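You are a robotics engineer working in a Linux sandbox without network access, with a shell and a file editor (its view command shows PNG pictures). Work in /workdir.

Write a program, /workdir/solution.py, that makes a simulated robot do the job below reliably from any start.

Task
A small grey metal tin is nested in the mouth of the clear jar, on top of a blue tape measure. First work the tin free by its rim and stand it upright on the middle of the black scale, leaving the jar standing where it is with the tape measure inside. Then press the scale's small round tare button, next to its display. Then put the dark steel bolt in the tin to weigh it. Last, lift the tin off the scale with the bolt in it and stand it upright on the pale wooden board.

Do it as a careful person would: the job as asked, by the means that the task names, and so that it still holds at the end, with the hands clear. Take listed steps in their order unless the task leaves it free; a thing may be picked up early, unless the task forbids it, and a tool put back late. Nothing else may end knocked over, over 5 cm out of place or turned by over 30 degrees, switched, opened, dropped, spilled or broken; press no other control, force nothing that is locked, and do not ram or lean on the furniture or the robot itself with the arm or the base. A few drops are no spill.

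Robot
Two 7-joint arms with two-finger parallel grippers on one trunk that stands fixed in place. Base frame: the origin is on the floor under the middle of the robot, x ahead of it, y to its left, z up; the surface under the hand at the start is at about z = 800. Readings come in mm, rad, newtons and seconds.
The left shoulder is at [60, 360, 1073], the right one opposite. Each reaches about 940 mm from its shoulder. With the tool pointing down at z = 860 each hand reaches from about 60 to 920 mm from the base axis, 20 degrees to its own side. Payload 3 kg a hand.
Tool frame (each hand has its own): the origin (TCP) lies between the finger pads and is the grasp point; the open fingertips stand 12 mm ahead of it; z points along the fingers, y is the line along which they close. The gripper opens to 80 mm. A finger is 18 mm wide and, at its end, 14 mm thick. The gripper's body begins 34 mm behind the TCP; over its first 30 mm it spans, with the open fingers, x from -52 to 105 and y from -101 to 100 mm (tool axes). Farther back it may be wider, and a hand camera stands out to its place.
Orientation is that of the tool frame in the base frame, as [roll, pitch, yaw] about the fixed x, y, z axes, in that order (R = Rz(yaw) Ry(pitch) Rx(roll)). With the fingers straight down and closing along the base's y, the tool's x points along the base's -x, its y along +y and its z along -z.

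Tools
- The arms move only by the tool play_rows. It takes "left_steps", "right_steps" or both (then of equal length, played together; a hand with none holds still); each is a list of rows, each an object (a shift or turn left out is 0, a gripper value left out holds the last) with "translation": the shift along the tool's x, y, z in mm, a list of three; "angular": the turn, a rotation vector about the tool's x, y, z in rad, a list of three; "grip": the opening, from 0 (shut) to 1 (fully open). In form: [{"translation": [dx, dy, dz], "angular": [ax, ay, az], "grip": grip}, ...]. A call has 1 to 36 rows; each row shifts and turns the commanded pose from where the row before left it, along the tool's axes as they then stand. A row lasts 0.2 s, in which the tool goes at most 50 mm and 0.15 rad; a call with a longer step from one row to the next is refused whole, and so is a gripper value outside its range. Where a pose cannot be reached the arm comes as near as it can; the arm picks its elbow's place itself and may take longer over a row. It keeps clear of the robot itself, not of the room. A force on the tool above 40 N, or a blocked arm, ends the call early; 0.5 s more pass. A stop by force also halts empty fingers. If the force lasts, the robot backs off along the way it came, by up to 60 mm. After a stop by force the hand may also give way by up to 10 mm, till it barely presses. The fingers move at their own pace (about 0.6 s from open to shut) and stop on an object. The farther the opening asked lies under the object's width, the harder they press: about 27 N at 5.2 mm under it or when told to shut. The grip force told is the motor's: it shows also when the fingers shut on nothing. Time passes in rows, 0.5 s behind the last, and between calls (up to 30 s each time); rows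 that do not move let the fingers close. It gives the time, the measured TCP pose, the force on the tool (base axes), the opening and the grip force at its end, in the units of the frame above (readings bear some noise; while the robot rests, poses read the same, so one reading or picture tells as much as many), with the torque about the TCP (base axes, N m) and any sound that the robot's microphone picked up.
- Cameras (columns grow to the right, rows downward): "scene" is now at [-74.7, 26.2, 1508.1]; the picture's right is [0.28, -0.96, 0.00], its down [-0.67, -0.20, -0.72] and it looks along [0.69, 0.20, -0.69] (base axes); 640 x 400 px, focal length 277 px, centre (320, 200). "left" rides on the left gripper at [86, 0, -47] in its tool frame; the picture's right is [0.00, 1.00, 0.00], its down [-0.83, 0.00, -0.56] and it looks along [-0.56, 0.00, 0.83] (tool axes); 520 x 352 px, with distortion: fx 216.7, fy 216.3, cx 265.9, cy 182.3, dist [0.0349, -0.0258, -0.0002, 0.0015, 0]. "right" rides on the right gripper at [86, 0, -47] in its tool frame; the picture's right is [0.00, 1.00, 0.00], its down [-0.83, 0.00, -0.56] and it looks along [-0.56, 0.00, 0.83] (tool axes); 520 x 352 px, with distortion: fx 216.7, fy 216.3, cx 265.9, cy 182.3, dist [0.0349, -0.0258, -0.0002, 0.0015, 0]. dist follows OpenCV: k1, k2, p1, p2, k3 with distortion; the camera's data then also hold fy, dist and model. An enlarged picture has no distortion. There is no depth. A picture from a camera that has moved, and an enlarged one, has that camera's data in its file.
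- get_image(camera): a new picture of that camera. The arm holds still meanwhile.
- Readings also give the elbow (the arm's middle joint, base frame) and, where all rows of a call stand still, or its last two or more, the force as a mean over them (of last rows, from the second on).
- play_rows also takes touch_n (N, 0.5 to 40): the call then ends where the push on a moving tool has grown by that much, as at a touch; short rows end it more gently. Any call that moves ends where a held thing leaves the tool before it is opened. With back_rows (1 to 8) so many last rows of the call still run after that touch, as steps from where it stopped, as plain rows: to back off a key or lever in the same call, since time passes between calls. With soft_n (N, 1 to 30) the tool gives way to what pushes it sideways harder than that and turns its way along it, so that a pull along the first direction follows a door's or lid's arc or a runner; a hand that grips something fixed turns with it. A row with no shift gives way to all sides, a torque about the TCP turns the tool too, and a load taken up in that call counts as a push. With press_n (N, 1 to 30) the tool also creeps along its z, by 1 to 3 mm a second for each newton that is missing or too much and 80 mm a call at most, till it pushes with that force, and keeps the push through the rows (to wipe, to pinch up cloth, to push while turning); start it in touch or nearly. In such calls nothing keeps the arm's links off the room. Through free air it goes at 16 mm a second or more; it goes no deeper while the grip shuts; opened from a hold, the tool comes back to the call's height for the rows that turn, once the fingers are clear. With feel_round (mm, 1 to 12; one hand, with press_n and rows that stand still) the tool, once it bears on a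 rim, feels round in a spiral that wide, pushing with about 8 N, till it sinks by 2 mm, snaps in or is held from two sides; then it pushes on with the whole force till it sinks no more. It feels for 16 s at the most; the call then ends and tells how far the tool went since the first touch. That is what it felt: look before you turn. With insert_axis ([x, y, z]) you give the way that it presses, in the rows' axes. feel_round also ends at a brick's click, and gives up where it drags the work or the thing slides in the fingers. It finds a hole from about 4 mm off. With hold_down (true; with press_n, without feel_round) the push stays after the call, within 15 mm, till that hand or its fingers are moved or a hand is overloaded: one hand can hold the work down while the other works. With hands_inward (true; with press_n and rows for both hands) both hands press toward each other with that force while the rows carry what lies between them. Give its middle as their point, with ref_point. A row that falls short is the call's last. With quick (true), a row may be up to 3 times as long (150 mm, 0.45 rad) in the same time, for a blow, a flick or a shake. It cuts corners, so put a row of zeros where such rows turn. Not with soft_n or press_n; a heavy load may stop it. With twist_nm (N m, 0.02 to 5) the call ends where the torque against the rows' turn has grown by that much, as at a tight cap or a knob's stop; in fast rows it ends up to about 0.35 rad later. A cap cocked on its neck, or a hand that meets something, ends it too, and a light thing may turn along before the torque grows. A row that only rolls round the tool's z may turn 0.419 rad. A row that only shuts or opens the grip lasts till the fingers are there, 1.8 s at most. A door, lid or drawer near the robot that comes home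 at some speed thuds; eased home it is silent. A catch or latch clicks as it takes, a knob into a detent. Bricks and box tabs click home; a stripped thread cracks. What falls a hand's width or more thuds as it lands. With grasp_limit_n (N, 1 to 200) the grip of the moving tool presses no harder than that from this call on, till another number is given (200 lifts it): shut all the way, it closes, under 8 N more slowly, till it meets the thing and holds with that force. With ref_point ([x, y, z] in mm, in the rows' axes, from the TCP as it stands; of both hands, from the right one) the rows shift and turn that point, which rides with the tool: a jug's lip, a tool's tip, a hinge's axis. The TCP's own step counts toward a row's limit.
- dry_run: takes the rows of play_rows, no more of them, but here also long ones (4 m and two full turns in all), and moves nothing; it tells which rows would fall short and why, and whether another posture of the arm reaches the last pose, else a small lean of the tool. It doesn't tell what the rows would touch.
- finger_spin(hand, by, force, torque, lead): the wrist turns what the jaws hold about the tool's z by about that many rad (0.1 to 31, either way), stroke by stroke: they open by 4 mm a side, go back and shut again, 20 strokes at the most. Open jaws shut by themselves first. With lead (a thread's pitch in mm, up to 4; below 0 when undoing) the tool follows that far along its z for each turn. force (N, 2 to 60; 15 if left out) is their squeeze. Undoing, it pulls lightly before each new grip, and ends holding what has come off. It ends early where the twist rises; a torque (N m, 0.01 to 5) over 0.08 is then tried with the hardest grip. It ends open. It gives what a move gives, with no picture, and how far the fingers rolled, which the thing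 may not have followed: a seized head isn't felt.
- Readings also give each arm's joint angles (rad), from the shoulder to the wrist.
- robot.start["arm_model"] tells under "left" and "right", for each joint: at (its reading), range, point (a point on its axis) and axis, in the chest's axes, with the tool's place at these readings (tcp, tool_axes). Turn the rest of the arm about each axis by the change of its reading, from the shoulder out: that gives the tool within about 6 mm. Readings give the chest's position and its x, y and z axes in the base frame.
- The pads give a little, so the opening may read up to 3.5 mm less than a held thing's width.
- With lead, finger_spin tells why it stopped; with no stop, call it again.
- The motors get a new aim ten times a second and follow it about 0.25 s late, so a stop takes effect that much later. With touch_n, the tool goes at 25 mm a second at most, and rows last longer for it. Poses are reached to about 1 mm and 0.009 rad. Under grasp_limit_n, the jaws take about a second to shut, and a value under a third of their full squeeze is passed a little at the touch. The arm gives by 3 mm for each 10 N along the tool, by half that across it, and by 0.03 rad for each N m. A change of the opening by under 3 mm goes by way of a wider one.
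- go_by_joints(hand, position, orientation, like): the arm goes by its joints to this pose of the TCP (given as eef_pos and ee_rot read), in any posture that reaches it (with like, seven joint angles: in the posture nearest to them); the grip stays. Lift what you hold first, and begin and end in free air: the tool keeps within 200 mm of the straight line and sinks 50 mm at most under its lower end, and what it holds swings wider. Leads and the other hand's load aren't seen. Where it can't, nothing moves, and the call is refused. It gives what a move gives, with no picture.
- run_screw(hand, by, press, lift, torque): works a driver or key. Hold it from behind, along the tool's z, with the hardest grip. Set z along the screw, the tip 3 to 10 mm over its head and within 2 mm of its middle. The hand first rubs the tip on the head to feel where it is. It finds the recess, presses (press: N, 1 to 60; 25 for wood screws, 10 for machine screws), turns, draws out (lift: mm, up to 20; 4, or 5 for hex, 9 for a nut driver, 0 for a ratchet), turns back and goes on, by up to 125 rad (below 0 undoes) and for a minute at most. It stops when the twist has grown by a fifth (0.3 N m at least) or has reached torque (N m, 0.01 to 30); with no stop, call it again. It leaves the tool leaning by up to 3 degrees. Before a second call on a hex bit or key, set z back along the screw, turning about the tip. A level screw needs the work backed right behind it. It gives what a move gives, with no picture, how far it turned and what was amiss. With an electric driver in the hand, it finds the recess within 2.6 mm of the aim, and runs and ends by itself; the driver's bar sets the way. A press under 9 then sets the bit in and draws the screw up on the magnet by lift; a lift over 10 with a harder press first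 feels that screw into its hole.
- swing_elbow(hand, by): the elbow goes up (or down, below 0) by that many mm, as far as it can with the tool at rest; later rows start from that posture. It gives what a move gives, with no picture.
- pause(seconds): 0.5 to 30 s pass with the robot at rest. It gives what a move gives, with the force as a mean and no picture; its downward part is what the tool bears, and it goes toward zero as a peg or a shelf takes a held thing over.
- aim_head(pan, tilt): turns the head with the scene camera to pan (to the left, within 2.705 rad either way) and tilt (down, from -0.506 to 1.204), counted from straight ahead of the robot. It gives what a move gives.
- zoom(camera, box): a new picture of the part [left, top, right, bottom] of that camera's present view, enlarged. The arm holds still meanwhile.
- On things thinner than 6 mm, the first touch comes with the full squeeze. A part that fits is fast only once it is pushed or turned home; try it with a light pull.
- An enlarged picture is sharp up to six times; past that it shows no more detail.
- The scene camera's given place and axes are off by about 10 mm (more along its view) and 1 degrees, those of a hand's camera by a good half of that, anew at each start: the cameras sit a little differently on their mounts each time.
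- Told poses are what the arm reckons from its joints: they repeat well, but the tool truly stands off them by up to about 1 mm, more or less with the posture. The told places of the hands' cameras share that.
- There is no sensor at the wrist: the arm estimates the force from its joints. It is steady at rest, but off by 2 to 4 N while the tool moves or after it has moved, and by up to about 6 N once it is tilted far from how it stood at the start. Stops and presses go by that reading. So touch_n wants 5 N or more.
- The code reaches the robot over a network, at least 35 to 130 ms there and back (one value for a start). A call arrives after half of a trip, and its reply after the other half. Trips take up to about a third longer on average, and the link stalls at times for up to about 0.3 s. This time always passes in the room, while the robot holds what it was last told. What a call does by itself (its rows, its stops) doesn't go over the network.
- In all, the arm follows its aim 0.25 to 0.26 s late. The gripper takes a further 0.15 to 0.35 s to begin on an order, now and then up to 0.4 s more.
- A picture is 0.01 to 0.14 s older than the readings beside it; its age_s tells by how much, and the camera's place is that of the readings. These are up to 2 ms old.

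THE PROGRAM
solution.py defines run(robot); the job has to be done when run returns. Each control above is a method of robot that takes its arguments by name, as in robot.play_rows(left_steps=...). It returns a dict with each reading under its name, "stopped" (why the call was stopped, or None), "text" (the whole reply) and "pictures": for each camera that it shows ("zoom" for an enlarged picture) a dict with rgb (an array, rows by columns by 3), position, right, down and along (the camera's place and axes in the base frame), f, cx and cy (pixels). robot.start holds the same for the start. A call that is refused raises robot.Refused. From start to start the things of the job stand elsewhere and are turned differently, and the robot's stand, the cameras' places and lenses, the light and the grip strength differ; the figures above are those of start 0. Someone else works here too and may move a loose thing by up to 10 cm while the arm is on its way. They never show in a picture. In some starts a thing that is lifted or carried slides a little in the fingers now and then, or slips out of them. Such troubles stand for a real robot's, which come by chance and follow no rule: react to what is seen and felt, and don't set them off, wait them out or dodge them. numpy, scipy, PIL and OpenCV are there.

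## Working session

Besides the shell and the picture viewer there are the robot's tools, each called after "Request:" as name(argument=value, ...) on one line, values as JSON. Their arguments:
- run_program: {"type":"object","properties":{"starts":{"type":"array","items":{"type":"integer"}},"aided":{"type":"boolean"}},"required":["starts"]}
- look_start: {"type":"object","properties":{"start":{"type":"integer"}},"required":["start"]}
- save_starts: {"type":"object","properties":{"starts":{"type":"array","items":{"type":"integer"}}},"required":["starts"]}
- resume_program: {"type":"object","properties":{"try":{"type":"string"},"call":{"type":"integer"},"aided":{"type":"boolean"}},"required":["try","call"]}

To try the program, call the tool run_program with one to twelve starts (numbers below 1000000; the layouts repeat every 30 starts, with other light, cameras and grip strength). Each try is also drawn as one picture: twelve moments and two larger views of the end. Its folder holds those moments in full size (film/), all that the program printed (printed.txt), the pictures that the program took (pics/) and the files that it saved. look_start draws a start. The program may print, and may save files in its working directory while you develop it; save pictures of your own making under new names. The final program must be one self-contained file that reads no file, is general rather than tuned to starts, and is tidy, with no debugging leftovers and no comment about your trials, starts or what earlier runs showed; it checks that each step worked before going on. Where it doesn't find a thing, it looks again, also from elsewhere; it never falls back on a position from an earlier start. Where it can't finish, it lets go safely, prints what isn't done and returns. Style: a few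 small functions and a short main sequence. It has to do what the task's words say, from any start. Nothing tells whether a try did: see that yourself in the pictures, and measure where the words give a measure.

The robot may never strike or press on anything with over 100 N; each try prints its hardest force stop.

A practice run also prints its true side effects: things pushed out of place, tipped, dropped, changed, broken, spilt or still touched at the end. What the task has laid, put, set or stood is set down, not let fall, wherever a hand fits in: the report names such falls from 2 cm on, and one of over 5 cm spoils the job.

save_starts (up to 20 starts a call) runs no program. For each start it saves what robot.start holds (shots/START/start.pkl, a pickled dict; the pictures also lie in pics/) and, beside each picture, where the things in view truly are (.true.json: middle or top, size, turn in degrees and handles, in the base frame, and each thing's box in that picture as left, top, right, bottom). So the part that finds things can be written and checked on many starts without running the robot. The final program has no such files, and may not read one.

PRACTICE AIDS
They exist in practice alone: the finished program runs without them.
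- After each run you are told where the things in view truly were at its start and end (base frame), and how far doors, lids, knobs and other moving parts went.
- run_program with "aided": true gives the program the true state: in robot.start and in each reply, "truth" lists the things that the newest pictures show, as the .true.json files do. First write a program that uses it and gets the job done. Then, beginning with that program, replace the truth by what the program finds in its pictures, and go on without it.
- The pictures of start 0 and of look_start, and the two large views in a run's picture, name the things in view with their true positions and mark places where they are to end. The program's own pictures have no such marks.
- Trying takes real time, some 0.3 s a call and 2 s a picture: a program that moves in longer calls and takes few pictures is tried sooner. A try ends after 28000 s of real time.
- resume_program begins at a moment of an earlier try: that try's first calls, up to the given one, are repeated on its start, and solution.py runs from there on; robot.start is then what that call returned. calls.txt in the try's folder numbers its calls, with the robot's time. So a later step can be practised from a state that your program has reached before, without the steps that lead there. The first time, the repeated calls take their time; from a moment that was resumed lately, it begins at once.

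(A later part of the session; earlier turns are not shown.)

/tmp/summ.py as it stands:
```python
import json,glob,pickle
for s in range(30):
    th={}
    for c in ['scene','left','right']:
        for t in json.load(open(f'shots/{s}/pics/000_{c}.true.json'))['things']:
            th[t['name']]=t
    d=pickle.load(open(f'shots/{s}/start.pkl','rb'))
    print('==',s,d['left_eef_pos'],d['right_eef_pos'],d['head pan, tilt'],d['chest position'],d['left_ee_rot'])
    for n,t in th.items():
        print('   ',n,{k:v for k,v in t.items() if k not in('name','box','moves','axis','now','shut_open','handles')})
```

```bash
cd /workdir && cat dev/core.py
```

```text
"""Tin from the jar onto the scale, tare, bolt into the tin, tin onto the board.

The left hand takes the bolt up first and waits with it beside the scale, because its
forearm cannot pass over the tin once that stands there. The right hand does the rest.
Lengths are in mm, angles in degrees, places in the base frame.
"""
import itertools
from collections import namedtuple

import cv2
import numpy as np
from scipy.optimize import least_squares
from scipy.spatial.transform import Rotation as Rot

UP = np.array([0., 0., 1.])
TABLE = 800.
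AHEAD = np.array([720., 0., TABLE])            # middle of the space that both hands reach
TIP = np.array([-7.5, 0., 11.5])               # the fingertips' low edge when the tool leans
TIN_RADIUS, TIN_HEIGHT = 36.5, 70.
JAR_RADIUS, JAR_TOP = 54., TABLE + 120
SCALE_TOP, BOARD_TOP, BUTTON_HEIGHT = TABLE + 18, TABLE + 15, 3.
SQUARE = 18.                                   # the most that a good grip is askew to the bolt
PAN, PANEL, BUTTON_ASIDE = 18., -86., -55.     # along the scale from its middle, and across it

Spot = namedtuple('Spot', 'p yaw score')
Rim = namedtuple('Rim', 'p axis score')
Shape = namedtuple('Shape', 'boxes margin sigma contrast feature step turn')
Block = namedtuple('Block', 'top yaw size radius')


class Unfinished(Exception):
    """A step could not be done."""


# ---------------------------------------------------------------------------- geometry

def flat(yaw):
    return np.array([np.cos(np.radians(yaw)), np.sin(np.radians(yaw)), 0.])


def level(p, z):
    return np.array([p[0], p[1], z], float)


def apart(P, q):
    return np.linalg.norm((P - q)[..., :2], axis=-1)


def skew(a, b):
    """The angle between two lines."""
    return abs((a - b + 90) % 180 - 90)


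def tool(heading, lean):
    """Fingers down, the camera's side towards `heading`, the fingers leaning that way."""
    return Rot.from_euler('ZY', [heading, -lean], degrees=True).as_matrix() @ np.diag([1., -1., -1.])


def lean_of(R):
    return np.degrees(np.arcsin(R[2, 0]))


def circle(n):
    return np.array([flat(a) for a in np.arange(n) * 360 / n])


def grid(centre, half, step, yaw=0.):
    """Points of a level patch; the first index runs along `yaw`, the second to its left."""
    a, b = (np.arange(-round(h / step), round(h / step) + 1) * step for h in np.broadcast_to(half, 2))
    return np.asarray(centre, float) + a[:, None, None] * flat(yaw) + b[None, :, None] * flat(yaw + 90)


def outside(block, P):
    """How far the points lie beside a block, seen from above (not over 0 when above it)."""
    over = abs((P - block.top) @ np.c_[flat(block.yaw), flat(block.yaw + 90)]) - np.divide(block.size, 2)
    return np.linalg.norm(np.maximum(over, 0), axis=-1) + np.minimum(over.max(-1), 0) - block.radius


def clearance(balls, blocks):
    """The narrowest gap between the balls (x, y, z, radius) and the blocks."""
    gaps = [np.hypot(np.maximum(outside(block, balls[:, :3]), 0), np.maximum(balls[:, 2] - block.top[2], 0)) for block in blocks]
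    return np.min([gap - balls[:, 3] for gap in gaps], initial=np.inf)


def lift_needed(balls, blocks, margin):
    """How far the balls must rise to keep `margin` off all the blocks."""
    lift = 0.
    for block in blocks:
        room = (balls[:, 3] + margin) ** 2 - np.maximum(outside(block, balls[:, :3]), 0) ** 2
        lift = np.max((block.top[2] + np.sqrt(abs(room)) - balls[:, 2])[room > 0], initial=lift)
    return lift


# ---------------------------------------------------------------------------- pictures

def blur(image, sigma):
    return cv2.GaussianBlur(image, None, sigma)


def correlate(image, kernel):
    return cv2.filter2D(image.astype(float), -1, kernel.astype(float), borderType=cv2.BORDER_CONSTANT)


class View:
    """An enlarged picture of what lies within `reach` of `aim`; `hidden` are solids in front of it."""

    def __init__(self, picture, aim, reach, mount=np.zeros(6), hidden=()):
        self.picture, self.aim, self.reach = picture, aim, reach
        self.correct(mount)
        free = np.ones(picture['rgb'].shape[:2], np.uint8)
        for solid in hidden:
            cv2.fillConvexPoly(free, cv2.convexHull(self.project(solid).astype(np.int32)), 0)
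        self.free = cv2.erode(free, np.ones((3, 3), np.uint8), iterations=int(picture['f'] / 30))

    def correct(self, mount):
        """Shift and turn the told camera, in its own axes."""
        axes = Rot.from_matrix(np.array([self.picture[k] for k in ('right', 'down', 'along')]).T)
        self.p = self.picture['position'] + axes.apply(mount[:3])
        self.R = (axes * Rot.from_rotvec(mount[3:])).as_matrix()

    def project(self, P):
        d, c = (P - self.p) @ self.R, self.picture
        return d[..., :2] / np.maximum(d[..., 2:], 1) * c['f'] + [c['cx'] - 0.5, c['cy'] - 0.5]

    def sample(self, P):
        """The log colours (red, green, blue) at a patch of points, and which of them are in sight."""
        uv = self.project(P).astype(np.float32)
        spacing = np.median(np.linalg.norm(np.diff(uv, axis=1), axis=2))
        rgb = blur(self.picture['rgb'].astype(np.float32), np.clip(0.4 * spacing, 0.3, 4))
        rgb = cv2.remap(rgb, uv, None, cv2.INTER_LINEAR, borderMode=cv2.BORDER_REPLICATE)
        return np.moveaxis(np.log(rgb + 8), -1, 0), cv2.remap(self.free, uv, None, cv2.INTER_NEAREST) > 0


def lightness(r, g, b):
    return (r + g + b) / 3


def coolness(r, g, b):
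    return b - r


def paleness(r, g, b):
    return 2.25 * g - r - b


def steeliness(r, g, b):
    return b - r - 0.2 * np.maximum(g - blur(g, 8), 0)


def duskiness(r, g, b):
    return b - r - 0.2 * g


def bare(rgb, seen):
    """Where the table's own brown shows."""
    red = blur(rgb[0] - rgb[1], 2)
    usual, least = np.percentile(red[seen], [70, 5])
    return seen & (abs(red - usual) < max(0.45 * (usual - least), 0.07))


# Boxes are (middle along the shape, length, width).
SCALE = Shape([(0, 220, 170)], 25, 75, 0.12, coolness, 4, 4)
BOARD = Shape([(0, 240, 140)], 25, 75, 0.12, paleness, 4, 4)
DISPLAY = Shape([(0, 25, 61)], 4, 12, 0.3, lightness, 1.5, 3)
LETTER = Shape([(0, 9, 1.8), (3.6, 1.8, 7)], 2, 6, 0.5, lightness, 0.6, 5)
BOLT = Shape([(0, 50, 7.5), (22, 6, 15)], 10, 10, 0.15, steeliness, 1.8, 10)
BOLT_IN_GLARE, BOLT_ON_BLACK = BOLT._replace(feature=duskiness), BOLT._replace(feature=lightness)


def match(view, shape, centre, reach, step, yaws, allowed=None):
    """The best place and turn of a flat shape within `reach` of `centre`, at its height."""
    size = max(np.hypot(abs(at) + long / 2, wide / 2) for at, long, wide in shape.boxes) + shape.margin
    P = grid(centre, reach + size, step)
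    rgb, seen = view.sample(P)
    F, sigma = shape.feature(*rgb), shape.sigma / step
    F = np.tanh((F - blur(F * seen, sigma) / (blur(seen * 1., sigma) + 1e-6)) / shape.contrast) * seen
    inside = (abs(P - centre).max(2) <= reach + 1e-6) & (allowed(P) if allowed else True)
    best = Spot(centre, 0., 0.)
    for yaw in yaws:
        Q = grid([0, 0, 0], size, step)
        out = np.min([outside(Block(at * flat(yaw), yaw, sides, 0), Q) for at, *sides in shape.boxes], 0)
        band, T = abs(out) < shape.margin, np.clip(0.5 - out / step, 0, 1)
        T = (T - T[band].mean()) * band
        score = inside * correlate(F, T) / np.sqrt(correlate(F * F + 0.02, band) * (T * T).sum())
        if score.max() > best.score:
            best = Spot(P[np.unravel_index(score.argmax(), score.shape)], yaw, score.max())
    return best


def find(view, shape, centre, reach, yaws=None, allowed=None):
    """A coarse match over all turns (or the given ones), then a fine one."""
    if yaws is None:
        yaws = np.arange(0, 180 * len(shape.boxes), shape.turn)
    rough = match(view, shape, centre, reach, shape.step, yaws, allowed)
    if not rough.score:
        return rough
    return match(view, shape, rough.p, 2 * shape.step, shape.step / 3, rough.yaw + np.linspace(-1, 1, 11) * shape.turn)


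def find_board(view):
    return find(view, BOARD, level(view.aim, BOARD_TOP), view.reach)


def find_scale(view):
    """The scale, with its yaw pointing away from its display."""
    body = find(view, SCALE, level(view.aim, SCALE_TOP), view.reach)
    shown = {yaw: find(view, DISPLAY, body.p + PANEL * flat(yaw), 18, [yaw]).score for yaw in (body.yaw, body.yaw + 180)}
    yaw = max(shown, key=shown.get)
    return Spot(body.p, yaw, min(body.score, shown[yaw] + 0.1))


def find_display(view, scale):
    return find(view, DISPLAY, scale.p + PANEL * flat(scale.yaw), 25, [scale.yaw])


def find_button(view, scale):
    """The tare button, by its letter beside the display."""
    display = find_display(view, scale)
    beside = display.p + BUTTON_ASIDE * flat(display.yaw + 90) + BUTTON_HEIGHT * UP
    letter = find(view, LETTER, beside, 8, [display.yaw])
    return letter._replace(score=min(letter.score, display.score))


def read_zero(view, scale):
    """Whether the display shows a lone zero before its unit; None where it cannot be read."""
    display = find_display(view, scale)
    rgb, seen = view.sample(grid(display.p, (7, 27), 0.5, display.yaw))
    if display.score < 0.55 or not seen.all():
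        return None
    light = lightness(*rgb)
    ink = (cv2.morphologyEx(light, cv2.MORPH_CLOSE, np.ones((1, 21))) - light).max(0)
    columns = np.flatnonzero(ink > max(0.12, 0.2 * ink.max()))
    span = np.ptp(columns) * 0.5 if len(columns) else 0
    return span < 36 if span > 24 else None


def spot_rim(views, step=2.):
    """The level circle of the tin's size that the views agree on best."""
    a, b, _ = np.moveaxis(grid([0, 0, 0], TIN_RADIUS + 4, step), -1, 0)
    ring = np.exp(-((np.hypot(a, b) - TIN_RADIUS) / 2) ** 2)
    ring = ring / ring.sum() * np.exp(2j * np.arctan2(b, a)) / len(views)
    best = Rim(views[-1].aim, UP, 0.)
    for z in np.arange(TABLE + TIN_HEIGHT, JAR_TOP + TIN_HEIGHT / 2, 5):
        P, score = grid(level(views[-1].aim, z), views[-1].reach + TIN_RADIUS, step), 0
        for view in views:
            rgb, seen = view.sample(P)
            da, db = np.gradient(lightness(*rgb))
            edges = seen * (da + 1j * db) ** 2 / (da ** 2 + db ** 2 + 0.04 ** 2)
            score += correlate(edges.real, ring.real) + correlate(edges.imag, ring.imag)
        if score.max() > best.score:
            best = Rim(P[np.unravel_index(score.argmax(), score.shape)], UP, score.max())
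    return best


def trace_rim(view, centre, frame, window):
    """Points of the rim's thin bright edge near a circle, and how many were looked for."""
    radii = TIN_RADIUS + np.arange(-window - 1.25, window + 1.3, 0.25)
    P = centre + (circle(120) @ frame.T)[:, None] * radii[:, None]
    rgb, seen = view.sample(P)
    light = cv2.blur(lightness(*rgb), (3, 1))
    sides = np.array([light[:, :-10], light[:, 10:]])
    ridge = light[:, 5:-5] - 0.75 * sides.max(0) - 0.25 * sides.min(0)
    good = seen.all(1) & (ridge.max(1) > 0.04)
    return P[good, ridge.argmax(1)[good] + 5], max(seen.all(1).sum(), 60)


def fit_rim(views, rough):
    """The rim's centre and axis; the score is the share of it that fits, in the worst view."""
    def frame(x):
        return Rot.from_rotvec([x[3], x[4], 0]).as_matrix()

    def misses(x, view, marks):
        eye, rays = (view.p - x[:3]) @ frame(x), (marks - view.p) @ frame(x)
        return np.linalg.norm(eye - rays * eye[2] / rays[:, 2:], axis=1) - TIN_RADIUS

    x = np.r_[rough.p, 0, 0]
    for window in (6, 3, 1.5):
        traces = [(view, *trace_rim(view, x[:3], frame(x), window)) for view in views]
        for slack in (window / 4, 0.4):
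            x = least_squares(lambda x: np.concatenate([misses(x, v, m) for v, m, _ in traces] + [3 * x[3:]]),
                              x, loss='cauchy', f_scale=slack, x_scale=[1, 1, 1, .03, .03]).x
    return Rim(x[:3], frame(x)[:, 2], min((abs(misses(x, v, m)) < 0.8).sum() / n for v, m, n in traces))


def find_tin(view):
    """The tin's rim; a circle that is blue inside is something else."""
    rim = fit_rim([view], spot_rim([view]))
    blue = np.median(coolness(*view.sample(grid(rim.p, 20, 2))[0])) > 0.18
    return rim._replace(score=0.) if blue else rim


def shaded(view, P):
    """Where something dark and narrow, as a bolt or its shadow, lies close by."""
    def disc(across):
        return cv2.getStructuringElement(cv2.MORPH_ELLIPSE, (int(across / apart(P[0, 0], P[0, 1])) | 1,) * 2)

    light = cv2.morphologyEx(lightness(*view.sample(P)[0]), cv2.MORPH_OPEN, disc(12))
    return cv2.dilate(cv2.morphologyEx(light, cv2.MORPH_BLACKHAT, disc(28)), disc(16)) > 0.25


def holds_bolt(view, tin):
    """Whether a dark bar lies across the tin's floor."""
    for yaw in range(0, 180, 8):
        light = cv2.blur(lightness(*view.sample(grid(tin.p - (TIN_HEIGHT - 7) * UP, (13, 29), 1, yaw))[0]), (3, 3))
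        for half in (4, 8, 12):
            valley = np.minimum(light[:, :-2 * half], light[:, 2 * half:]) - light[:, half:-half]
            if np.median(valley, axis=0).max() > 0.26:
                return True
    return False


def free_spot(view, near):
    """A bare place on the table close to `near`."""
    P = grid(near, 180, 4)
    room = 4 * cv2.distanceTransform(bare(*view.sample(P)).astype(np.uint8), cv2.DIST_L2, 3)
    worth = np.where(apart(P, near) < 60, np.minimum(room, 90) - 0.3 * apart(P, near), -np.inf)
    return P[np.unravel_index(worth.argmax(), worth.shape)]


def tie_points(views, blocks, search, step=2., half=14):
    """Patches of the table's grain found in two views: both views, both places, how sharply it fits."""
    P = grid(views[-1].aim, 330, step)
    low = np.all([outside(block, P) > 25 for block in blocks], 0)
    maps = []
    for view in views:
        rgb, seen = view.sample(P)
        maps.append((blur(lightness(*rgb), 1) - blur(lightness(*rgb), 5), seen, low & bare(rgb, seen)))
    wide = half + search
    for a, b in itertools.combinations(range(len(views)), 2):
        for i, j in itertools.product(range(wide, len(P) - wide, 16), repeat=2):
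            patch, field = (np.s_[i - r:i + r + 1, j - r:j + r + 1] for r in (half, wide))
            if not (maps[a][2][patch].all() and maps[b][1][field].all()):
                continue
            score = cv2.matchTemplate(maps[b][0][field], maps[a][0][patch], cv2.TM_CCOEFF_NORMED)
            k, l = np.unravel_index(score.argmax(), score.shape)
            if score.max() > 0.7 and 0 < min(k, l) and max(k, l) < 2 * search:
                fine = [(u - w) / min(2 * (u - 2 * v + w), -1e-9) for u, v, w in (score[k - 1:k + 2, l], score[k, l - 1:l + 2])]
                sharp = np.cov(np.reshape(np.gradient(maps[a][0][patch]), (2, -1)))
                yield (a, b), (P[i, j], P[i, j] + step * np.r_[np.add((k, l), fine) - search, 0]), sharp / np.trace(sharp)


def fit_mount(views, blocks):
    """How a hand's camera really sits, from lining up the table's grain between its views."""
    def cameras(mount):
        for view in views:
< truncated lines 347-533 >

    def let_go(self, expected=TABLE):
        """Lower what is held till it stands, open, and rise."""
        self.feel(level(self.p, TABLE), 6, expected)
        self.grip(self.width + 20)
        self.load = self.load[:0]
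        self.go(self.p + 50 * UP)

    def park(self):
        """Set down whatever is still held and take the hand clear."""
        if len(self.load):
            self.let_go()
        self.travel(np.array([480., 420. * self.side, 1120.]), tool(180 - 90 * self.side, 0))


# ---------------------------------------------------------------------------- the job

class Job:
    def __init__(self, robot):
        self.robot = robot
        self.scale = self.board = self.jar = self.tin = self.waiting = None
        self.left, self.right = Arm(robot, 'left', self.blocks), Arm(robot, 'right', self.blocks)
        self.bolt_lean = 35

    def blocks(self, above=TABLE, tin=True):
        """What is known to stand on the table and to rise over a height."""
        known = [Block(s.p, s.yaw, shape.boxes[0][1:], 0) for s, shape in ((self.scale, SCALE), (self.board, BOARD)) if s]
        if self.jar is not None:
            known.append(Block(level(self.jar, JAR_TOP), 0, (0, 0), JAR_RADIUS))
        if self.tin and tin:
            known.append(Block(self.tin.p + 4 * UP, 0, (0, 0), TIN_RADIUS + 3))
        return [block for block in known if block.top[2] > above]

    def ground(self, p):
        """The height of the table, scale or board at a place."""
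        return max([block.top[2] for block in self.blocks() if not block.radius and outside(block, p) < 0], default=TABLE)

    def survey(self):
        """Place the scale and the board roughly from the head, then look for the tin and the board from close by."""
        self.robot.aim_head(pan=0., tilt=0.72)
        view = View(self.robot.zoom(camera='scene', box=[190, 120, 450, 282])['pictures']['zoom'], AHEAD, 450)
        self.scale, self.board = find_scale(view), find_board(view)
        rough = spot_rim(self.right.calibrate()[-2:])
        self.see_tin(self.right, level(rough.p, JAR_TOP + 20))
        self.see_board(self.right)
        self.right.park()

    def see_tin(self, arm, near):
        """Find the tin; gives a close view of it from straight above."""
        for _ in range(4):
            self.tin = seek('tin', arm.lookouts(near, 200, 95), find_tin)
            near = self.tin.p
            if near[2] > JAR_TOP:
                self.jar = near
            if np.linalg.norm(near - arm.sight.aim) < 30:
                return arm.sight
        raise Unfinished('the tin cannot be made out')

    def see_scale(self, arm):
        self.scale = seek('scale', arm.lookouts(self.scale.p, 320, 150), find_scale)
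        return self.scale.p + PAN * flat(self.scale.yaw)

    def see_board(self, arm):
        self.board = seek('board', arm.lookouts(self.board.p, 330, 170), find_board)
        return self.board.p

    # -- the bolt

    def find_bolt(self, view, wrong=()):
        """The bolt on the table or the board, or else on the scale."""
        scale, board, *round_things = self.blocks()

        def clear(P):
            return np.all([outside(b, P) > 3 for b in round_things] + [apart(P, p) > 25 for p in wrong], 0)

        def on_wood(P):
            return clear(P) & (outside(scale, P) > 8) & (abs(outside(board, P)) > 8) & shaded(view, P)

        def on_pan(P):
            return clear(P) & (outside(scale, P) < 0) & (abs((P - scale.top) @ flat(scale.yaw) - 8) < 68)

        best = Spot(view.aim, 0., 0.)
        for shape, z, allowed in ((BOLT, TABLE, on_wood), (BOLT_IN_GLARE, TABLE, on_wood), (BOLT_ON_BLACK, SCALE_TOP, on_pan)):
            if best.score < 0.68:
                best = max(best, find(view, shape, level(view.aim, z + 5), view.reach, None, allowed), key=lambda spot: spot.score)
        return best

    def plan_bolt(self, bolt):
        """A pose that pinches the bolt just short of its middle, as squarely as reach and room allow."""
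        arm, ground, options = self.left, self.ground(bolt.p), []
        bearing = arm.bearing(bolt.p)
        for lean, cost, widest in ((35, 0, 65), (25, 3, 65), (-18, 70, 270), (-8, 70, 270)):
            for heading in bolt.yaw + np.arange(-540, 360, 4):
                if -25 < heading - bearing < widest:
                    R, short = tool(heading, lean), 7 if skew(heading, bolt.yaw) < SQUARE and lean > 0 else 0
                    p = level(bolt.p, ground) - short * flat(heading) - R @ (TIP * [np.sign(lean), 1, 1])
                    options.append((cost + skew(heading, bolt.yaw), p, R))
        return arm.choose('the bolt', options, 40, self.blocks(ground + 1))

    def pinch_bolt(self, bolt):
        """Close on the bolt. True if it is held squarely; otherwise it is left lying more handily."""
        arm, (p, R) = self.left, self.plan_bolt(bolt)
        square = skew(arm.heading(R), bolt.yaw) < SQUARE
        arm.grip(34 if square else 56)
        arm.go(p + 25 * UP, R)
        if arm.feel(p - 5 * UP, 5, p[2] + 1) and arm.p[2] < p[2] + 4.5:
            arm.go(level(p, arm.p[2] + 2), R)
            arm.grip(0)
            arm.load, self.bolt_lean = np.array([[0., 0., 8., 30.]]), lean_of(R)
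            if square and self.bolt_lean > 0 and 4 < arm.width < 10:
                return True
            if arm.width > (10 if self.bolt_lean > 0 else 4):
                return self.lay_bolt_aside()
            arm.grip(arm.width + 22)
            arm.load = arm.load[:0]
        arm.go(p + 110 * UP, R)
        return False

    def lay_bolt_aside(self):
        arm = self.left
        arm.travel(self.waiting, tool(arm.bearing(self.waiting) + 50, self.bolt_lean), low=True)
        arm.let_go(TABLE + 20)

    def fetch_bolt(self, views):
        """Pick the bolt up, looking once more from just above it. A place that fails that look twice is left out."""
        arm, wrong = self.left, []
        bolt = seek('bolt', views, self.find_bolt, 0.66)
        for _ in range(12):
            p, R = self.plan_bolt(bolt)
            arm.travel(p + 110 * UP, R, 60)
            seen = self.find_bolt(arm.look(bolt.p, 70))
            if seen.score < 0.62:
                wrong.append(bolt.p)
                bolt = seek('bolt', arm.lookouts(bolt.p, 380, 180), lambda view: self.find_bolt(view, wrong[:-1]), 0.66)
            elif apart(seen.p, bolt.p) > 12 or skew(seen.yaw, bolt.yaw) > 10:
                bolt = seen
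            elif self.pinch_bolt(seen):
                return
            else:
                bolt = Spot(level(arm.p, seen.p[2]), arm.heading(arm.R), 0)
        raise Unfinished('the bolt cannot be gripped')

    def carry_bolt(self, p, lean):
        """Carry the bolt low to a place; if it slips out, pick it up again."""
        arm = self.left
        for _ in range(4):
            arm.wait(0.5)
            if arm.width > 3:
                arm.travel(p, tool(arm.bearing(p) + 70, lean), low=True)
            if arm.width > 3:
                return
            arm.load = arm.load[:0]
            self.fetch_bolt(arm.lookouts(level(arm.p, TABLE), 350, 160))
        raise Unfinished('the bolt keeps slipping out')

    def take_bolt(self):
        """Pick the bolt up and wait with it low over bare table, out of the right arm's way."""
        views = self.left.calibrate()
        self.see_scale(self.left)
        self.waiting = free_spot(views[1], level(self.scale.p, TABLE) + [0, 290, 0]) + 50 * UP
        self.fetch_bolt(itertools.chain(views[-1:], self.left.lookouts(views[-1].aim, 340, 150)))
        self.carry_bolt(self.waiting, 15)

    def lower_bolt(self):
        """Reach into the tin with the bolt's far end hanging low, and let go if it went in."""
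        arm = self.left
        for _ in range(3):
            self.carry_bolt(self.tin.p + 90 * UP, 10)
            seen = find_tin(arm.look(self.tin.p, 110))
            if seen.score < 0.7:
                return
            moved, self.tin = apart(seen.p, self.tin.p) > 15, seen
            if not moved:
                break
        R = tool(arm.bearing(seen.p) + 70, self.bolt_lean - 45)
        p = level(seen.p, self.ground(seen.p) + TIN_HEIGHT) + 17 * R[:, 2]
        arm.go(p + 75 * UP, R)
        arm.feel(p, 6, p[2] + 4)
        if arm.p[2] < p[2] + 8:
            arm.grip(arm.width + 6)
            arm.grip(0)    # open fingers could wedge in the rim and lift the tin
        arm.go(p + 80 * UP, step=10)
        if arm.width < 3:
            arm.load = arm.load[:0]

    def weigh_bolt(self):
        """Put the bolt into the tin, till it is seen lying there."""
        arm = self.left
        for _ in range(4):
            self.lower_bolt()
            if len(arm.load):
                self.lay_bolt_aside()
            near = level(arm.p, TABLE)
            if holds_bolt(self.see_tin(arm, self.tin.p), self.tin):
                return arm.park()
            self.fetch_bolt(arm.lookouts(near, 380, 200))
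        raise Unfinished('the bolt does not go into the tin')

    # -- the tin

    def pinch_tin(self, first_view):
        """Pinch the tin's wall at its rim and ease the tin up along its axis; False if it is not held."""
        arm = self.right

        def plan(tin, axis):
            upright = Rot.align_vectors([axis], [UP])[0].as_matrix()
            depth = 8 if tin.p[2] > JAR_TOP else 13
            turned = [(cost, upright @ R) for cost, R in arm.turns(tin.p, 0)]
            options = [(cost - 10 * side, tin.p + side * TIN_RADIUS * R[:, 1] - depth * axis, R) for side in (1, -1) for cost, R in turned]
            return arm.choose('the tin', options, 40, [b for b in self.blocks(tin=False) if outside(b, tin.p) > 0])

        p, R = plan(self.tin, UP)
        arm.travel(p + 55 * UP, R, 40)
        close_view = arm.look(self.tin.p, 65)
        seen = fit_rim([first_view, close_view], self.tin)
        if fit_rim([close_view], seen).score < 0.5:
            return False
        self.tin, axis = None, seen.axis if seen.axis[2] < np.cos(np.radians(4)) else UP
        p, R = plan(seen, axis)
        arm.go(p + 32 * axis, R)
        if arm.feel(p, 7, p[2]):
            arm.go(arm.p + 3 * axis)
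        if np.linalg.norm(arm.p - p) < 10:
            arm.grip(0)
            if 2.5 < arm.width < 8:
                ring = 28 * circle(10) @ Rot.align_vectors([axis], [UP])[0].as_matrix().T
                solid = np.r_[ring - 9 * axis, ring - (TIN_HEIGHT - 9) * axis] + seen.p - arm.p
                arm.load = np.c_[solid @ arm.R, np.full(len(solid), 9)]
                arm.go(arm.p + 25 * axis, step=6)
                return True
            arm.grip(24)
        arm.go(arm.p + 50 * UP)
        self.tin = seen
        return False

    def stand_tin(self, name, shape, along):
        """Carry the held tin low to its place on the scale or board, see that this is still there, and stand it."""
        arm = self.right
        foot = arm.load[len(arm.load) // 2:, :3].mean(0)
        for _ in range(3):
            support = getattr(self, name)
            goal = support.p + along * flat(support.yaw) + 9 * UP
            p, R = arm.choose(name, [(cost, goal - R @ foot, R) for cost, R in arm.turns(goal, 0)], 24, self.blocks(SCALE_TOP + 1))
            arm.travel(p + 30 * UP, R, low=True)
            seen = find(arm.look(support.p, 250), shape, support.p, 120, support.yaw + np.arange(-88, 89, shape.turn))
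            if arm.width < 0.8 or seen.score < 0.45 or apart(seen.p, support.p) < 10:
                break
            setattr(self, name, seen)
        if arm.width > 0.8:
            arm.let_go(p[2])
        arm.load = arm.load[:0]
        return arm.p + arm.R @ foot

    def move_tin(self, see_goal, name, shape, along):
        """Stand the tin on a goal, till it is seen standing upright there."""
        near = self.tin.p
        for _ in range(6):
            goal = see_goal(self.right)
            view = self.see_tin(self.right, near)
            near, height = self.tin.p, self.tin.p[2] - goal[2]
            if apart(near, goal) < 12 and abs(height - TIN_HEIGHT) < 8:
                return view
            if self.pinch_tin(view):
                foot = self.stand_tin(name, shape, along)
                near = level(foot, self.ground(foot) + TIN_HEIGHT)
                self.tin = Rim(near, UP, 0)
        raise Unfinished(f'the tin does not stand on the {name}')

    def tin_to_scale(self):
        self.move_tin(self.see_scale, 'scale', SCALE, PAN)

    def tin_to_board(self):
        if not holds_bolt(self.move_tin(self.see_board, 'board', BOARD, 0), self.tin):
            raise Unfinished('the bolt is not seen in the tin')

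    # -- the scale

    def reads_zero(self, arm):
        panel = self.scale.p + PANEL * flat(self.scale.yaw)
        for lean, distance in ((30, 260), (12, 260), (40, 330)):
            zero = read_zero(arm.view(panel, distance, 60, lean), self.scale)
            if zero is not None:
                return zero
        raise Unfinished('the display cannot be read')

    def tare(self):
        """Press the button with shut fingers till the display shows zero."""
        arm = self.right
        for force in (6, 7, 9, 11):
            button = self.scale.p + PANEL * flat(self.scale.yaw) + BUTTON_ASIDE * flat(self.scale.yaw + 90) + BUTTON_HEIGHT * UP
            options = [(cost, button - R @ TIP, R) for cost, R in arm.turns(button, -40)]
            p, R = arm.choose('the button', options, 0, self.blocks(SCALE_TOP + 1))
            arm.travel(p + 90 * UP, R, 0)
            seen = find_button(arm.look(button + 25 * flat(self.scale.yaw + 90), 60), self.scale)
            if seen.score < 0.45:
                self.tin_to_scale()
                continue
            p = seen.p - R @ TIP
            arm.go(p + 12 * UP, R)
            arm.feel(p - 8 * UP, force, p[2] + 1)
            arm.go(p + 90 * UP, R)
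            arm.wait(1.5)
            if self.reads_zero(arm):
                return arm.park()
        raise Unfinished('the scale does not tare')


def carry_out(robot, steps):
    """Do the steps in their order; where one fails, tell what is left undone."""
    for k, (_, step) in enumerate(steps):
        try:
            step()
        except (Unfinished, robot.Refused) as why:
            print(f"Not done: {', '.join(name for name, _ in steps[k:])} ({why}).")
            return False
    return True


def run(robot):
    job = Job(robot)
    done = carry_out(robot, [('finding the things', job.survey),
                             ('picking up the bolt', job.take_bolt),
                             ('standing the tin on the scale', job.tin_to_scale),
                             ('taring the scale', job.tare),
                             ('weighing the bolt in the tin', job.weigh_bolt),
                             ('standing the tin on the board', job.tin_to_board)])
    for arm in (job.right, job.left):
        done &= carry_out(robot, [(f'taking the {arm.name} hand clear', arm.park)])
    if done:
        print('Done.')
```

```bash
cd /workdir && cat dev/mk.sh dev/hook.py dev/summ.py dev/margins.py; ls runs | tail -20
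```

```text
#!/bin/bash
cd /workdir; cat dev/core.py dev/hook.py $@ > solution.py; python3 -c "import ast;ast.parse(open('solution.py').read())"


# ============================ dev hooks (not part of the final program)
import time as _time, pickle as _pickle, traceback as _tb
_LOG = open('log.txt', 'w')
_STATE = dict(t=0., n=0, depth=0, views=0)
np.set_printoptions(precision=1, suppress=True, linewidth=200)


def _fmt(x):
    if isinstance(x, Spot):
        return f'Spot({np.round(x.p, 1)}, {x.yaw:.1f}, {x.score:.2f})'
    if isinstance(x, Rim):
        return f'Rim({np.round(x.p, 1)}, tilt {np.degrees(np.arccos(min(1, x.axis[2]))):.1f}@{np.degrees(np.arctan2(x.axis[1], x.axis[0])):.0f}, {x.score:.2f})'
    if isinstance(x, View):
        return f'View#{getattr(x, "k", "?")}'
    if isinstance(x, np.ndarray):
        if x.shape == (3, 3):
            return f'R(h {np.degrees(np.arctan2(x[0, 1], -x[1, 1])):.0f}, lean {np.degrees(np.arccos(np.clip(-x[2, 2], -1, 1))):.0f})'
        if x.shape == (6,):
            return str(np.round(np.r_[x[:3], np.degrees(x[3:])], 2).tolist())
        return str(np.round(x, 1)) if x.size < 8 else f'arr{x.shape}'
    if isinstance(x, Block) or (isinstance(x, list) and x and isinstance(x[0], Block)):
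        return ''
    if isinstance(x, (tuple, list)):
        return '(' + ', '.join(map(_fmt, x)) + ')' if len(x) < 5 else f'[{len(x)}]'
    if isinstance(x, (float, np.floating)):
        return f'{x:.1f}'
    if isinstance(x, Arm):
        return x.name
    if isinstance(x, Job) or callable(x):
        return ''
    return repr(x)[:60]


def _log(*a):
    print(f"{_STATE['n']:4d} {_STATE['t']:6.1f} " + '  ' * _STATE['depth'] + ' '.join(map(str, a)), file=_LOG, flush=True)


def _wrap(f, name, enter):
    def g(*a, **k):
        args = ' '.join(_fmt(x) for x in a)
        if enter:
            _log('>', name, args)
            _STATE['depth'] += 1
        t0 = _time.process_time()
        try:
            r = f(*a, **k)
        finally:
            if enter:
                _STATE['depth'] -= 1
        if not enter or r is not None:
            _log('<' if enter else '=', name, '' if enter else args, '->', _fmt(r), f'[{_time.process_time() - t0:.1f}s]' if not enter else '')
        return r
    return g


for _n in ('find_board', 'find_scale', 'find_button', 'read_zero', 'spot_rim', 'fit_rim', 'free_spot', 'fit_mount', 'holds_bolt') + tuple(globals().get('_MORE', ())):
    if _n in globals():
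        globals()[_n] = _wrap(globals()[_n], _n, False)
for _n, _f in list(vars(Job).items()):
    if callable(_f) and _n not in ('__init__', 'blocks', 'ground', 'head_views'):
        setattr(Job, _n, _wrap(_f, _n, _n not in ('find_bolt', 'plan_bolt')))
for _n in ('choose', 'feel', 'let_go', 'park', 'calibrate'):
    if hasattr(Arm, _n):
        setattr(Arm, _n, _wrap(getattr(Arm, _n), _n, _n in ('calibrate', 'let_go', 'park')))
_view_init = View.__init__


def _vi(self, *a, **k):
    _view_init(self, *a, **k)
    self.k = _STATE['views']
    _STATE['views'] += 1
    _pickle.dump((a, k), open(f'view{self.k:03d}.pkl', 'wb'))


View.__init__ = _vi


class _Robot:
    def __init__(self, robot):
        self._r = robot
        self.start, self.Refused = robot.start, robot.Refused

    def __getattr__(self, name):
        def call(**k):
            _STATE['n'] += 1
            try:
                r = getattr(self._r, name)(**k)
            except self.Refused as e:
                _log('REFUSED', name, str(e)[:300])
                raise
            _STATE['t'] = r.get('t', _STATE['t'])
            if name == 'play_rows':
                for s in ('left', 'right'):
                    if s + '_steps' in k:
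                        R = Rot.from_euler('xyz', r[s + '_ee_rot']).as_matrix()
                        _log('.', s[0], len(k[s + '_steps']), {a: b for a, b in k.items() if 'steps' not in a} or '', np.round(r[s + '_eef_pos'], 1), _fmt(R),
                             'w', round(r[s + '_grip_width'], 1), 'F', np.round(r[s + '_ft_force'], 0), 'STOP ' + str(r['stopped']).replace('the force on the tool changed by as much as was asked', 'touch').replace('stopped in ', '')[:150] if r['stopped'] else '')
            elif name == 'dry_run' and 'every row is in reach' not in r['text']:
                _log('. dry', r['text'][:120].replace('\n', ' '))
            for line in r['text'].split('\n'):
                if 'sound' in line.lower() or 'microphone' in line.lower():
                    _log('SOUND', line[:200])
            return r
        return call


_run = run


def run(robot):
    try:
        _run(_Robot(robot))
    except Exception:
        _log(_tb.format_exc())
        raise
    print('time', _STATE['t'], 'calls', _STATE['n'], 'views', _STATE['views'])
import sys,re,glob,os
import numpy as np
for d in sorted(sum([glob.glob(f'/workdir/runs/{a}_start*') for a in sys.argv[1:]],[]), key=lambda s:(s.split('_start')[0],int(s.split('start')[-1]))):
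    if not os.path.exists(d+'/log.txt'): continue
    L=open(d+'/log.txt').read().split('\n')
    out=[]
    for i,l in enumerate(L):
        if '> let_go right' in l:
            exp=float(l.split()[-1]) if l.split()[-1][0].isdigit() else 0
            ws=[re.search(r' w ([\d.]+)',x).group(1) for x in L[max(0,i-9):i] if ' w ' in x][-3:]
            j=next(k for k in range(i,len(L)) if '= feel' in L[k])
            z=float(re.search(r'\[([^\]]*)\] R',L[j-1]).group(1).split()[2])
            out.append(f'tin dz{z-exp:+.0f} w{"/".join(ws)}')
        if '> pinch_bolt' in l: out.append('pb')
        if '< pinch_tin' in l and 'False' in l: out.append('PINCHFAIL')
        if '< lower_bolt' in l:
            out.append('lb' if 'True' in l else 'LBFAIL')
        if 'STOP' in l and 'touch' not in l: out.append('STOP:'+l.split('STOP')[1][:70])
        if 'SOUND' in l: out.append(l[l.index('SOUND'):][:80])
        if 'read_zero' in l and '=' in l: out.append('z:'+l.split('->')[1].split()[0].replace('np.','')[0])
    lw=[float(re.search(r' w ([\d.]+)',x).group(1)) for x in L if ' . l ' in x]
    pr=open(d+'/printed.txt').read().strip().split('\n')
    print(os.path.basename(d), ' '.join(out), '|', pr[-2][:100] if len(pr)>1 else pr, pr[-1])
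import sys,re,glob,os,collections
import numpy as np
D=sorted(sum([glob.glob(f'/workdir/runs/{a}_start*') for a in sys.argv[1:]],[]))
M=collections.defaultdict(list)
for d in D:
    if not os.path.exists(d+'/log.txt'): continue
    r=os.path.basename(d); L=open(d+'/log.txt').read().split('\n'); ctx=''
    for i,l in enumerate(L):
        m=re.search(r'> (\w+)',l)
        if m and '->' not in l: ctx=m.group(1)
        m=re.search(r'= (find_scale|find_board|find_button|find_bolt|fit_rim|spot_rim) +(\(?View#\d+(, View#\d+)?).*-> \w+\(\[([^\]]*)\].*, ([\d.]+)\)',l)
        if m: M[m.group(1)+('2' if m.group(3) else '')+':'+ctx].append((float(m.group(5)),r,m.group(2).strip('(')))
        if m and m.group(1)=='fit_rim' and m.group(3) and float(m.group(4).split()[2])>920: M['jar z'].append((float(m.group(4).split()[2]),r,''))
        if '. dry' in l: M['dry fails'].append((0,r,ctx))
        if 'read_zero' in l and 'True' not in l: M['read_zero not true'].append((0,r,l.split('->')[1][:12]))
        if '= fit_mount' in l and '-> None' in l: M['mount none'].append((0,r,''))
    M['pinch_bolt count'].append((-sum('> pinch_bolt' in l for l in L),r,''))
    M['pinch_tin count'].append((-sum('> pinch_tin' in l for l in L),r,''))
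print(len(D),'runs')
for k,v in sorted(M.items()):
    v.sort(); print(f'{k:28s} n={len(v):3d} med={v[len(v)//2][0]} max={v[-1][0]} low:',' '.join(f'{a}({b[2:].replace("start","")},{c.replace("View","")})' for a,b,c in v[:3]))
016_start999020
017_start218228
017_start30012
017_start310021
017_start400026
017_start42424
017_start505034
017_start560043
017_start654313
017_start7215
017_start77702
017_start871710
017_start98765
018_start3300
018_start3305
018_start3317
018_start3328
019_start3309
019_start3317
019_start3324
```

```bash
cd /workdir && sed -n 345,535p dev/core.py
```

```text
        for view in views:
            view.correct(mount)
        return np.array([v.p for v in views])[pairs], np.array([v.R for v in views])[pairs]

    def gaps(mount):
        eyes, axes = cameras(mount)
        d, heights = np.einsum('nkij,nkj->nki', axes, rays), eyes[..., 2:] - TABLE
        hits = (eyes - d * heights / d[..., 2:])[..., :2]
        gap = (hits[:, 0] - hits[:, 1]) * 350 / heights.mean(1)
        return np.r_[np.einsum('nij,nj->ni', sharp, gap).ravel(), mount / [6, 6, 12, .012, .012, .012]]

    mount = np.zeros(6)
    for search in (14, 4):
        ties = list(tie_points(views, blocks, search))
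        if len(ties) < 30:
            return None
        pairs, places, sharp = map(np.array, zip(*ties))
        eyes, axes = cameras(mount)
        rays = np.einsum('nki,nkij->nkj', places - eyes, axes)
        for slack in (3, 1, 0.5):
            mount = least_squares(gaps, mount, loss='cauchy', f_scale=slack, x_scale=[1, 1, 1, .003, .003, .003]).x
        cameras(mount)
    return mount


def seek(what, views, finder, enough=0.6):
    """The first convincing find; further views are only taken when needed."""
    for view in views:
        found = finder(view)
        if found.score >= enough:
            return found
    raise Unfinished(f'the {what} is nowhere to be seen')


# ---------------------------------------------------------------------------- arms

# The hand as balls (x, y, z, radius) in the tool's frame: body, back, camera, flange.
HAND = np.array([(0, y, -55, 28) for y in range(-80, 81, 20)] + [(-40, 0, -65, 25), (50, 0, -70, 25), (92, 0, -58, 28)]
                + [(0, 0, z, 50) for z in (-140, -180, -220)], float)


class Arm:
    def __init__(self, robot, name, blocks):
        self.robot, self.name, self.blocks = robot, name, blocks
        self.side = 1 if name == 'left' else -1
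        self.shoulder = np.array([60., 360. * self.side, 1073.])
        self.mount, self.load, self.sight = np.zeros(6), np.zeros((0, 4)), None
        self.read(robot.start)
        self.lens = robot.start['pictures'][name]
        camera = View(self.lens, AHEAD, 0)
        self.eye, self.eye_axes = (camera.p - self.p) @ self.R, self.R.T @ camera.R

    def read(self, reply):
        self.p = np.array(reply[self.name + '_eef_pos'], float)
        self.R = Rot.from_euler('xyz', reply[self.name + '_ee_rot']).as_matrix()
        self.width = reply[self.name + '_grip_width']
        return reply

    def bearing(self, p):
        return np.degrees(np.arctan2(*(p - self.shoulder)[1::-1]))

    def heading(self, R):
        """The tool's heading, counted the way round that the wrist can turn."""
        start = -75 * self.side
        return (np.degrees(np.arctan2(R[1, 1], R[0, 1])) + 90 - start) % 360 + start

    def between(self, start, end, step, turn=0.13):
        """Poses on the straight way from one pose (left out) to another."""
        (p0, R0), (p1, R1) = start, end
        spin = np.radians(self.heading(R1) - self.heading(R0)) * UP
        rest = Rot.from_matrix(R0.T @ Rot.from_rotvec(-spin).as_matrix() @ R1).as_rotvec()
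        n = int(max(np.linalg.norm(p1 - p0) / step, (np.linalg.norm(spin) + np.linalg.norm(rest)) / turn)) + 1
        return [(p0 + (p1 - p0) * t, Rot.from_rotvec(spin * t).as_matrix() @ R0 @ Rot.from_rotvec(rest * t).as_matrix())
                for t in np.arange(1, n + 1) / n]

    def rows(self, way, step, turn=0.14):
        poses = [(self.p, self.R)]
        for pose in way:
            poses += self.between(poses[-1], pose, step, turn)
        return [{'translation': ((q - p) @ R).tolist(), 'angular': Rot.from_matrix(R.T @ S).as_rotvec().tolist()}
                for (p, R), (q, S) in zip(poses, poses[1:])]

    def play(self, rows, **options):
        """Play the rows; False if a touch or a slip stopped them."""
        for k in range(0, len(rows), 36):
            stopped = self.read(self.robot.play_rows(**{self.name + '_steps': rows[k:k + 36]}, **options))['stopped']
            if stopped and 'limit' in stopped:
                raise Unfinished(f'the {self.name} hand ran into something')
            if stopped:
                return False
        return True

    def go(self, p, R=None, step=15, **options):
        return self.play(self.rows([(p, self.R if R is None else R)], step), **options)

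    def grip(self, width):
        self.play([{'grip': min(width / 80, 1)}])

    def wait(self, seconds):
        self.read(self.robot.pause(seconds=seconds))

    def feel(self, p, force, expected):
        """Creep towards p till a touch. One that comes above the expected height has to come twice."""
        while True:
            before = self.p
            if self.go(p, step=1.6, touch_n=force):
                return False
            if self.p[2] < expected + 2 or np.linalg.norm(self.p - before) < 2.5:
                return True

    def balls(self, p, R, width):
        """Fingers, hand, load and (last) the wrist at a pose."""
        fingers = [(0, s * (width / 2 + y), z, r) for s in (1, -1) for y, z, r in ((7, 3, 10), (13, -24, 15))]
        own = np.r_[fingers, HAND, self.load]
        flange = p - 207 * R[:, 2]
        back = self.shoulder + 250 * UP - flange
        back -= R[:, 2] * (back @ R[:, 2])
        return np.r_[np.c_[p + own[:, :3] @ R.T, own[:, 3]], [[*flange + 88 * back / np.linalg.norm(back), 95]]]

    def travel(self, p, R, width=None, low=False):
        """Up, across and down, clear of all that is known; if `low`, no higher than that takes."""
        z = p[2] if low else max(p[2], self.p[2])
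        way = [(level(self.p, z), self.R)]
        way += self.between(way[0], (level(p, z), R), 24 if low else 44)
        lifts = [lift_needed(self.balls(q, S, max(self.width, width or 0)), self.blocks(), 28) for q, S in way]
        way = [(q + UP * max(lifts[max(k - 1, 0):k + 2]), S) for k, (q, S) in enumerate(way)] + [(p, R)]
        rows = self.rows(way, 25 if low else 45)
        if width is not None:
            rows[-1]['grip'] = width / 80
        return self.play(rows)

    def turns(self, p, best):
        """Ways to turn the leaning hand over a place, with a cost that grows away from the best turn."""
        return [(abs(turn - best) / 4, tool(self.bearing(p) + turn, 26)) for turn in range(-120, 21, 10)]

    def choose(self, what, options, width, blocks):
        """The cheapest of the options (cost, place, turn) that is in reach; passing close to a block costs too."""
        rated = []
        for cost, p, R in options:
            balls = self.balls(p, R, width)
            gap = clearance(balls, blocks)
            if gap > 2 and np.linalg.norm(balls[-1, :3] - self.shoulder) < 714:
                rated.append((cost + max(14 - gap, 0) ** 2 / 4, p, R))
        for _, p, R in sorted(rated, key=lambda option: option[0]):
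            rows = self.rows([(level(p, max(p[2], self.p[2])), R), (p, R)], 200, 0.6)
            if 'every row is in reach' in self.robot.dry_run(**{self.name + '_steps': rows})['text']:
                return p, R
        raise Unfinished(f'there is no clear way to {what}')

    def look(self, aim, half):
        """An enlarged picture of what lies within `half` of `aim`, from where the hand is."""
        d, lens = ((aim - self.p) @ self.R - self.eye) @ self.eye_axes, self.lens
        size = np.array(lens['rgb'].shape[1::-1], float)
        span = size / 2 * min(1, 2 * lens['f'] * half / d[2] / size[1])
        middle = np.clip(d[:2] / d[2] * lens['f'] + [lens['cx'], lens['cy']], span, size - span)
        reply = self.robot.zoom(camera=self.name, box=[*(middle - span).tolist(), *(middle + span).tolist()])
        fingers = [np.array([(x, s * (self.width / 2 + y), z) for x in (-10, 10) for y, z in
                             ((0, 12), (14, 12), (26, -24), (26, -36), (0, -36))]) for s in (1, -1)]
        load = [self.load[:, :3] + 10 * (self.load[:, :3] - self.load[:, :3].mean(0)) / TIN_RADIUS] if len(self.load) > 1 else []
        self.sight = View(reply['pictures']['zoom'], aim, 1.3 * half, self.mount, [self.p + s @ self.R.T for s in fingers + load])
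        return self.sight

    def view(self, aim, distance, half, lean=34, heading=None, width=80):
        """Take the camera over `aim` and look; at the usual lean it looks straight down."""
        R = tool(self.bearing(aim) if heading is None else heading, lean)
        self.travel(aim - R @ (self.eye + distance * self.eye_axes[:, 2]), R, width)
        return self.look(aim, half)

    def lookouts(self, aim, distance, half):
        """Views of a place from above, then from aside, then views of the rest of the table."""
        yield self.view(aim, distance, half)
        yield self.view(level(aim, TABLE), 400, 200, lean=18)
        for x, y in itertools.product((-90, 130), (-100, 150, 400)):
            yield self.view(AHEAD + [x, y * self.side, 0], 400, 200)

    def calibrate(self):
        """Look at the table from several sides to learn how the camera sits; gives those views."""
        own, middle = AHEAD + [0, 260 * self.side, 0], AHEAD + [40, 110 * self.side, 0]
        views = [self.look(own, 400)]
        for higher in (0, 50):
            views.append(self.view(own, 350 + higher, 250, 20, 180 - 90 * self.side))
            views.append(self.view(middle, 420 + higher, 210, 10, 180 - 90 * self.side))
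            views.append(self.view(middle, 400 + higher, 210))
            mount = fit_mount(views, self.blocks())
            if mount is not None:
                self.mount = mount
                return views
        raise Unfinished(f'the {self.name} camera cannot make out the table')

    def let_go(self, expected=TABLE):
        """Lower what is held till it stands, open, and rise."""
```

```bash
cd /workdir && dev/mk.sh && python3 -c "
import random
random.seed(5)
s=[random.randrange(200,33000)*30+k for k in range(30)]
random.shuffle(s)
print(s[:10]);print(s[10:20]);print(s[20:])
"; tail -5 solution.py
```

```text
[921453, 808456, 754601, 432105, 736958, 228577, 496213, 266005, 31784, 710881]
[495634, 880583, 63002, 363978, 771679, 508200, 9506, 206472, 278842, 417808]
[255114, 319790, 147441, 555497, 314376, 490780, 928209, 429659, 16467, 107945]
        _run(_Robot(robot))
    except Exception:
        _log(_tb.format_exc())
        raise
    print('time', _STATE['t'], 'calls', _STATE['n'], 'views', _STATE['views'])
```

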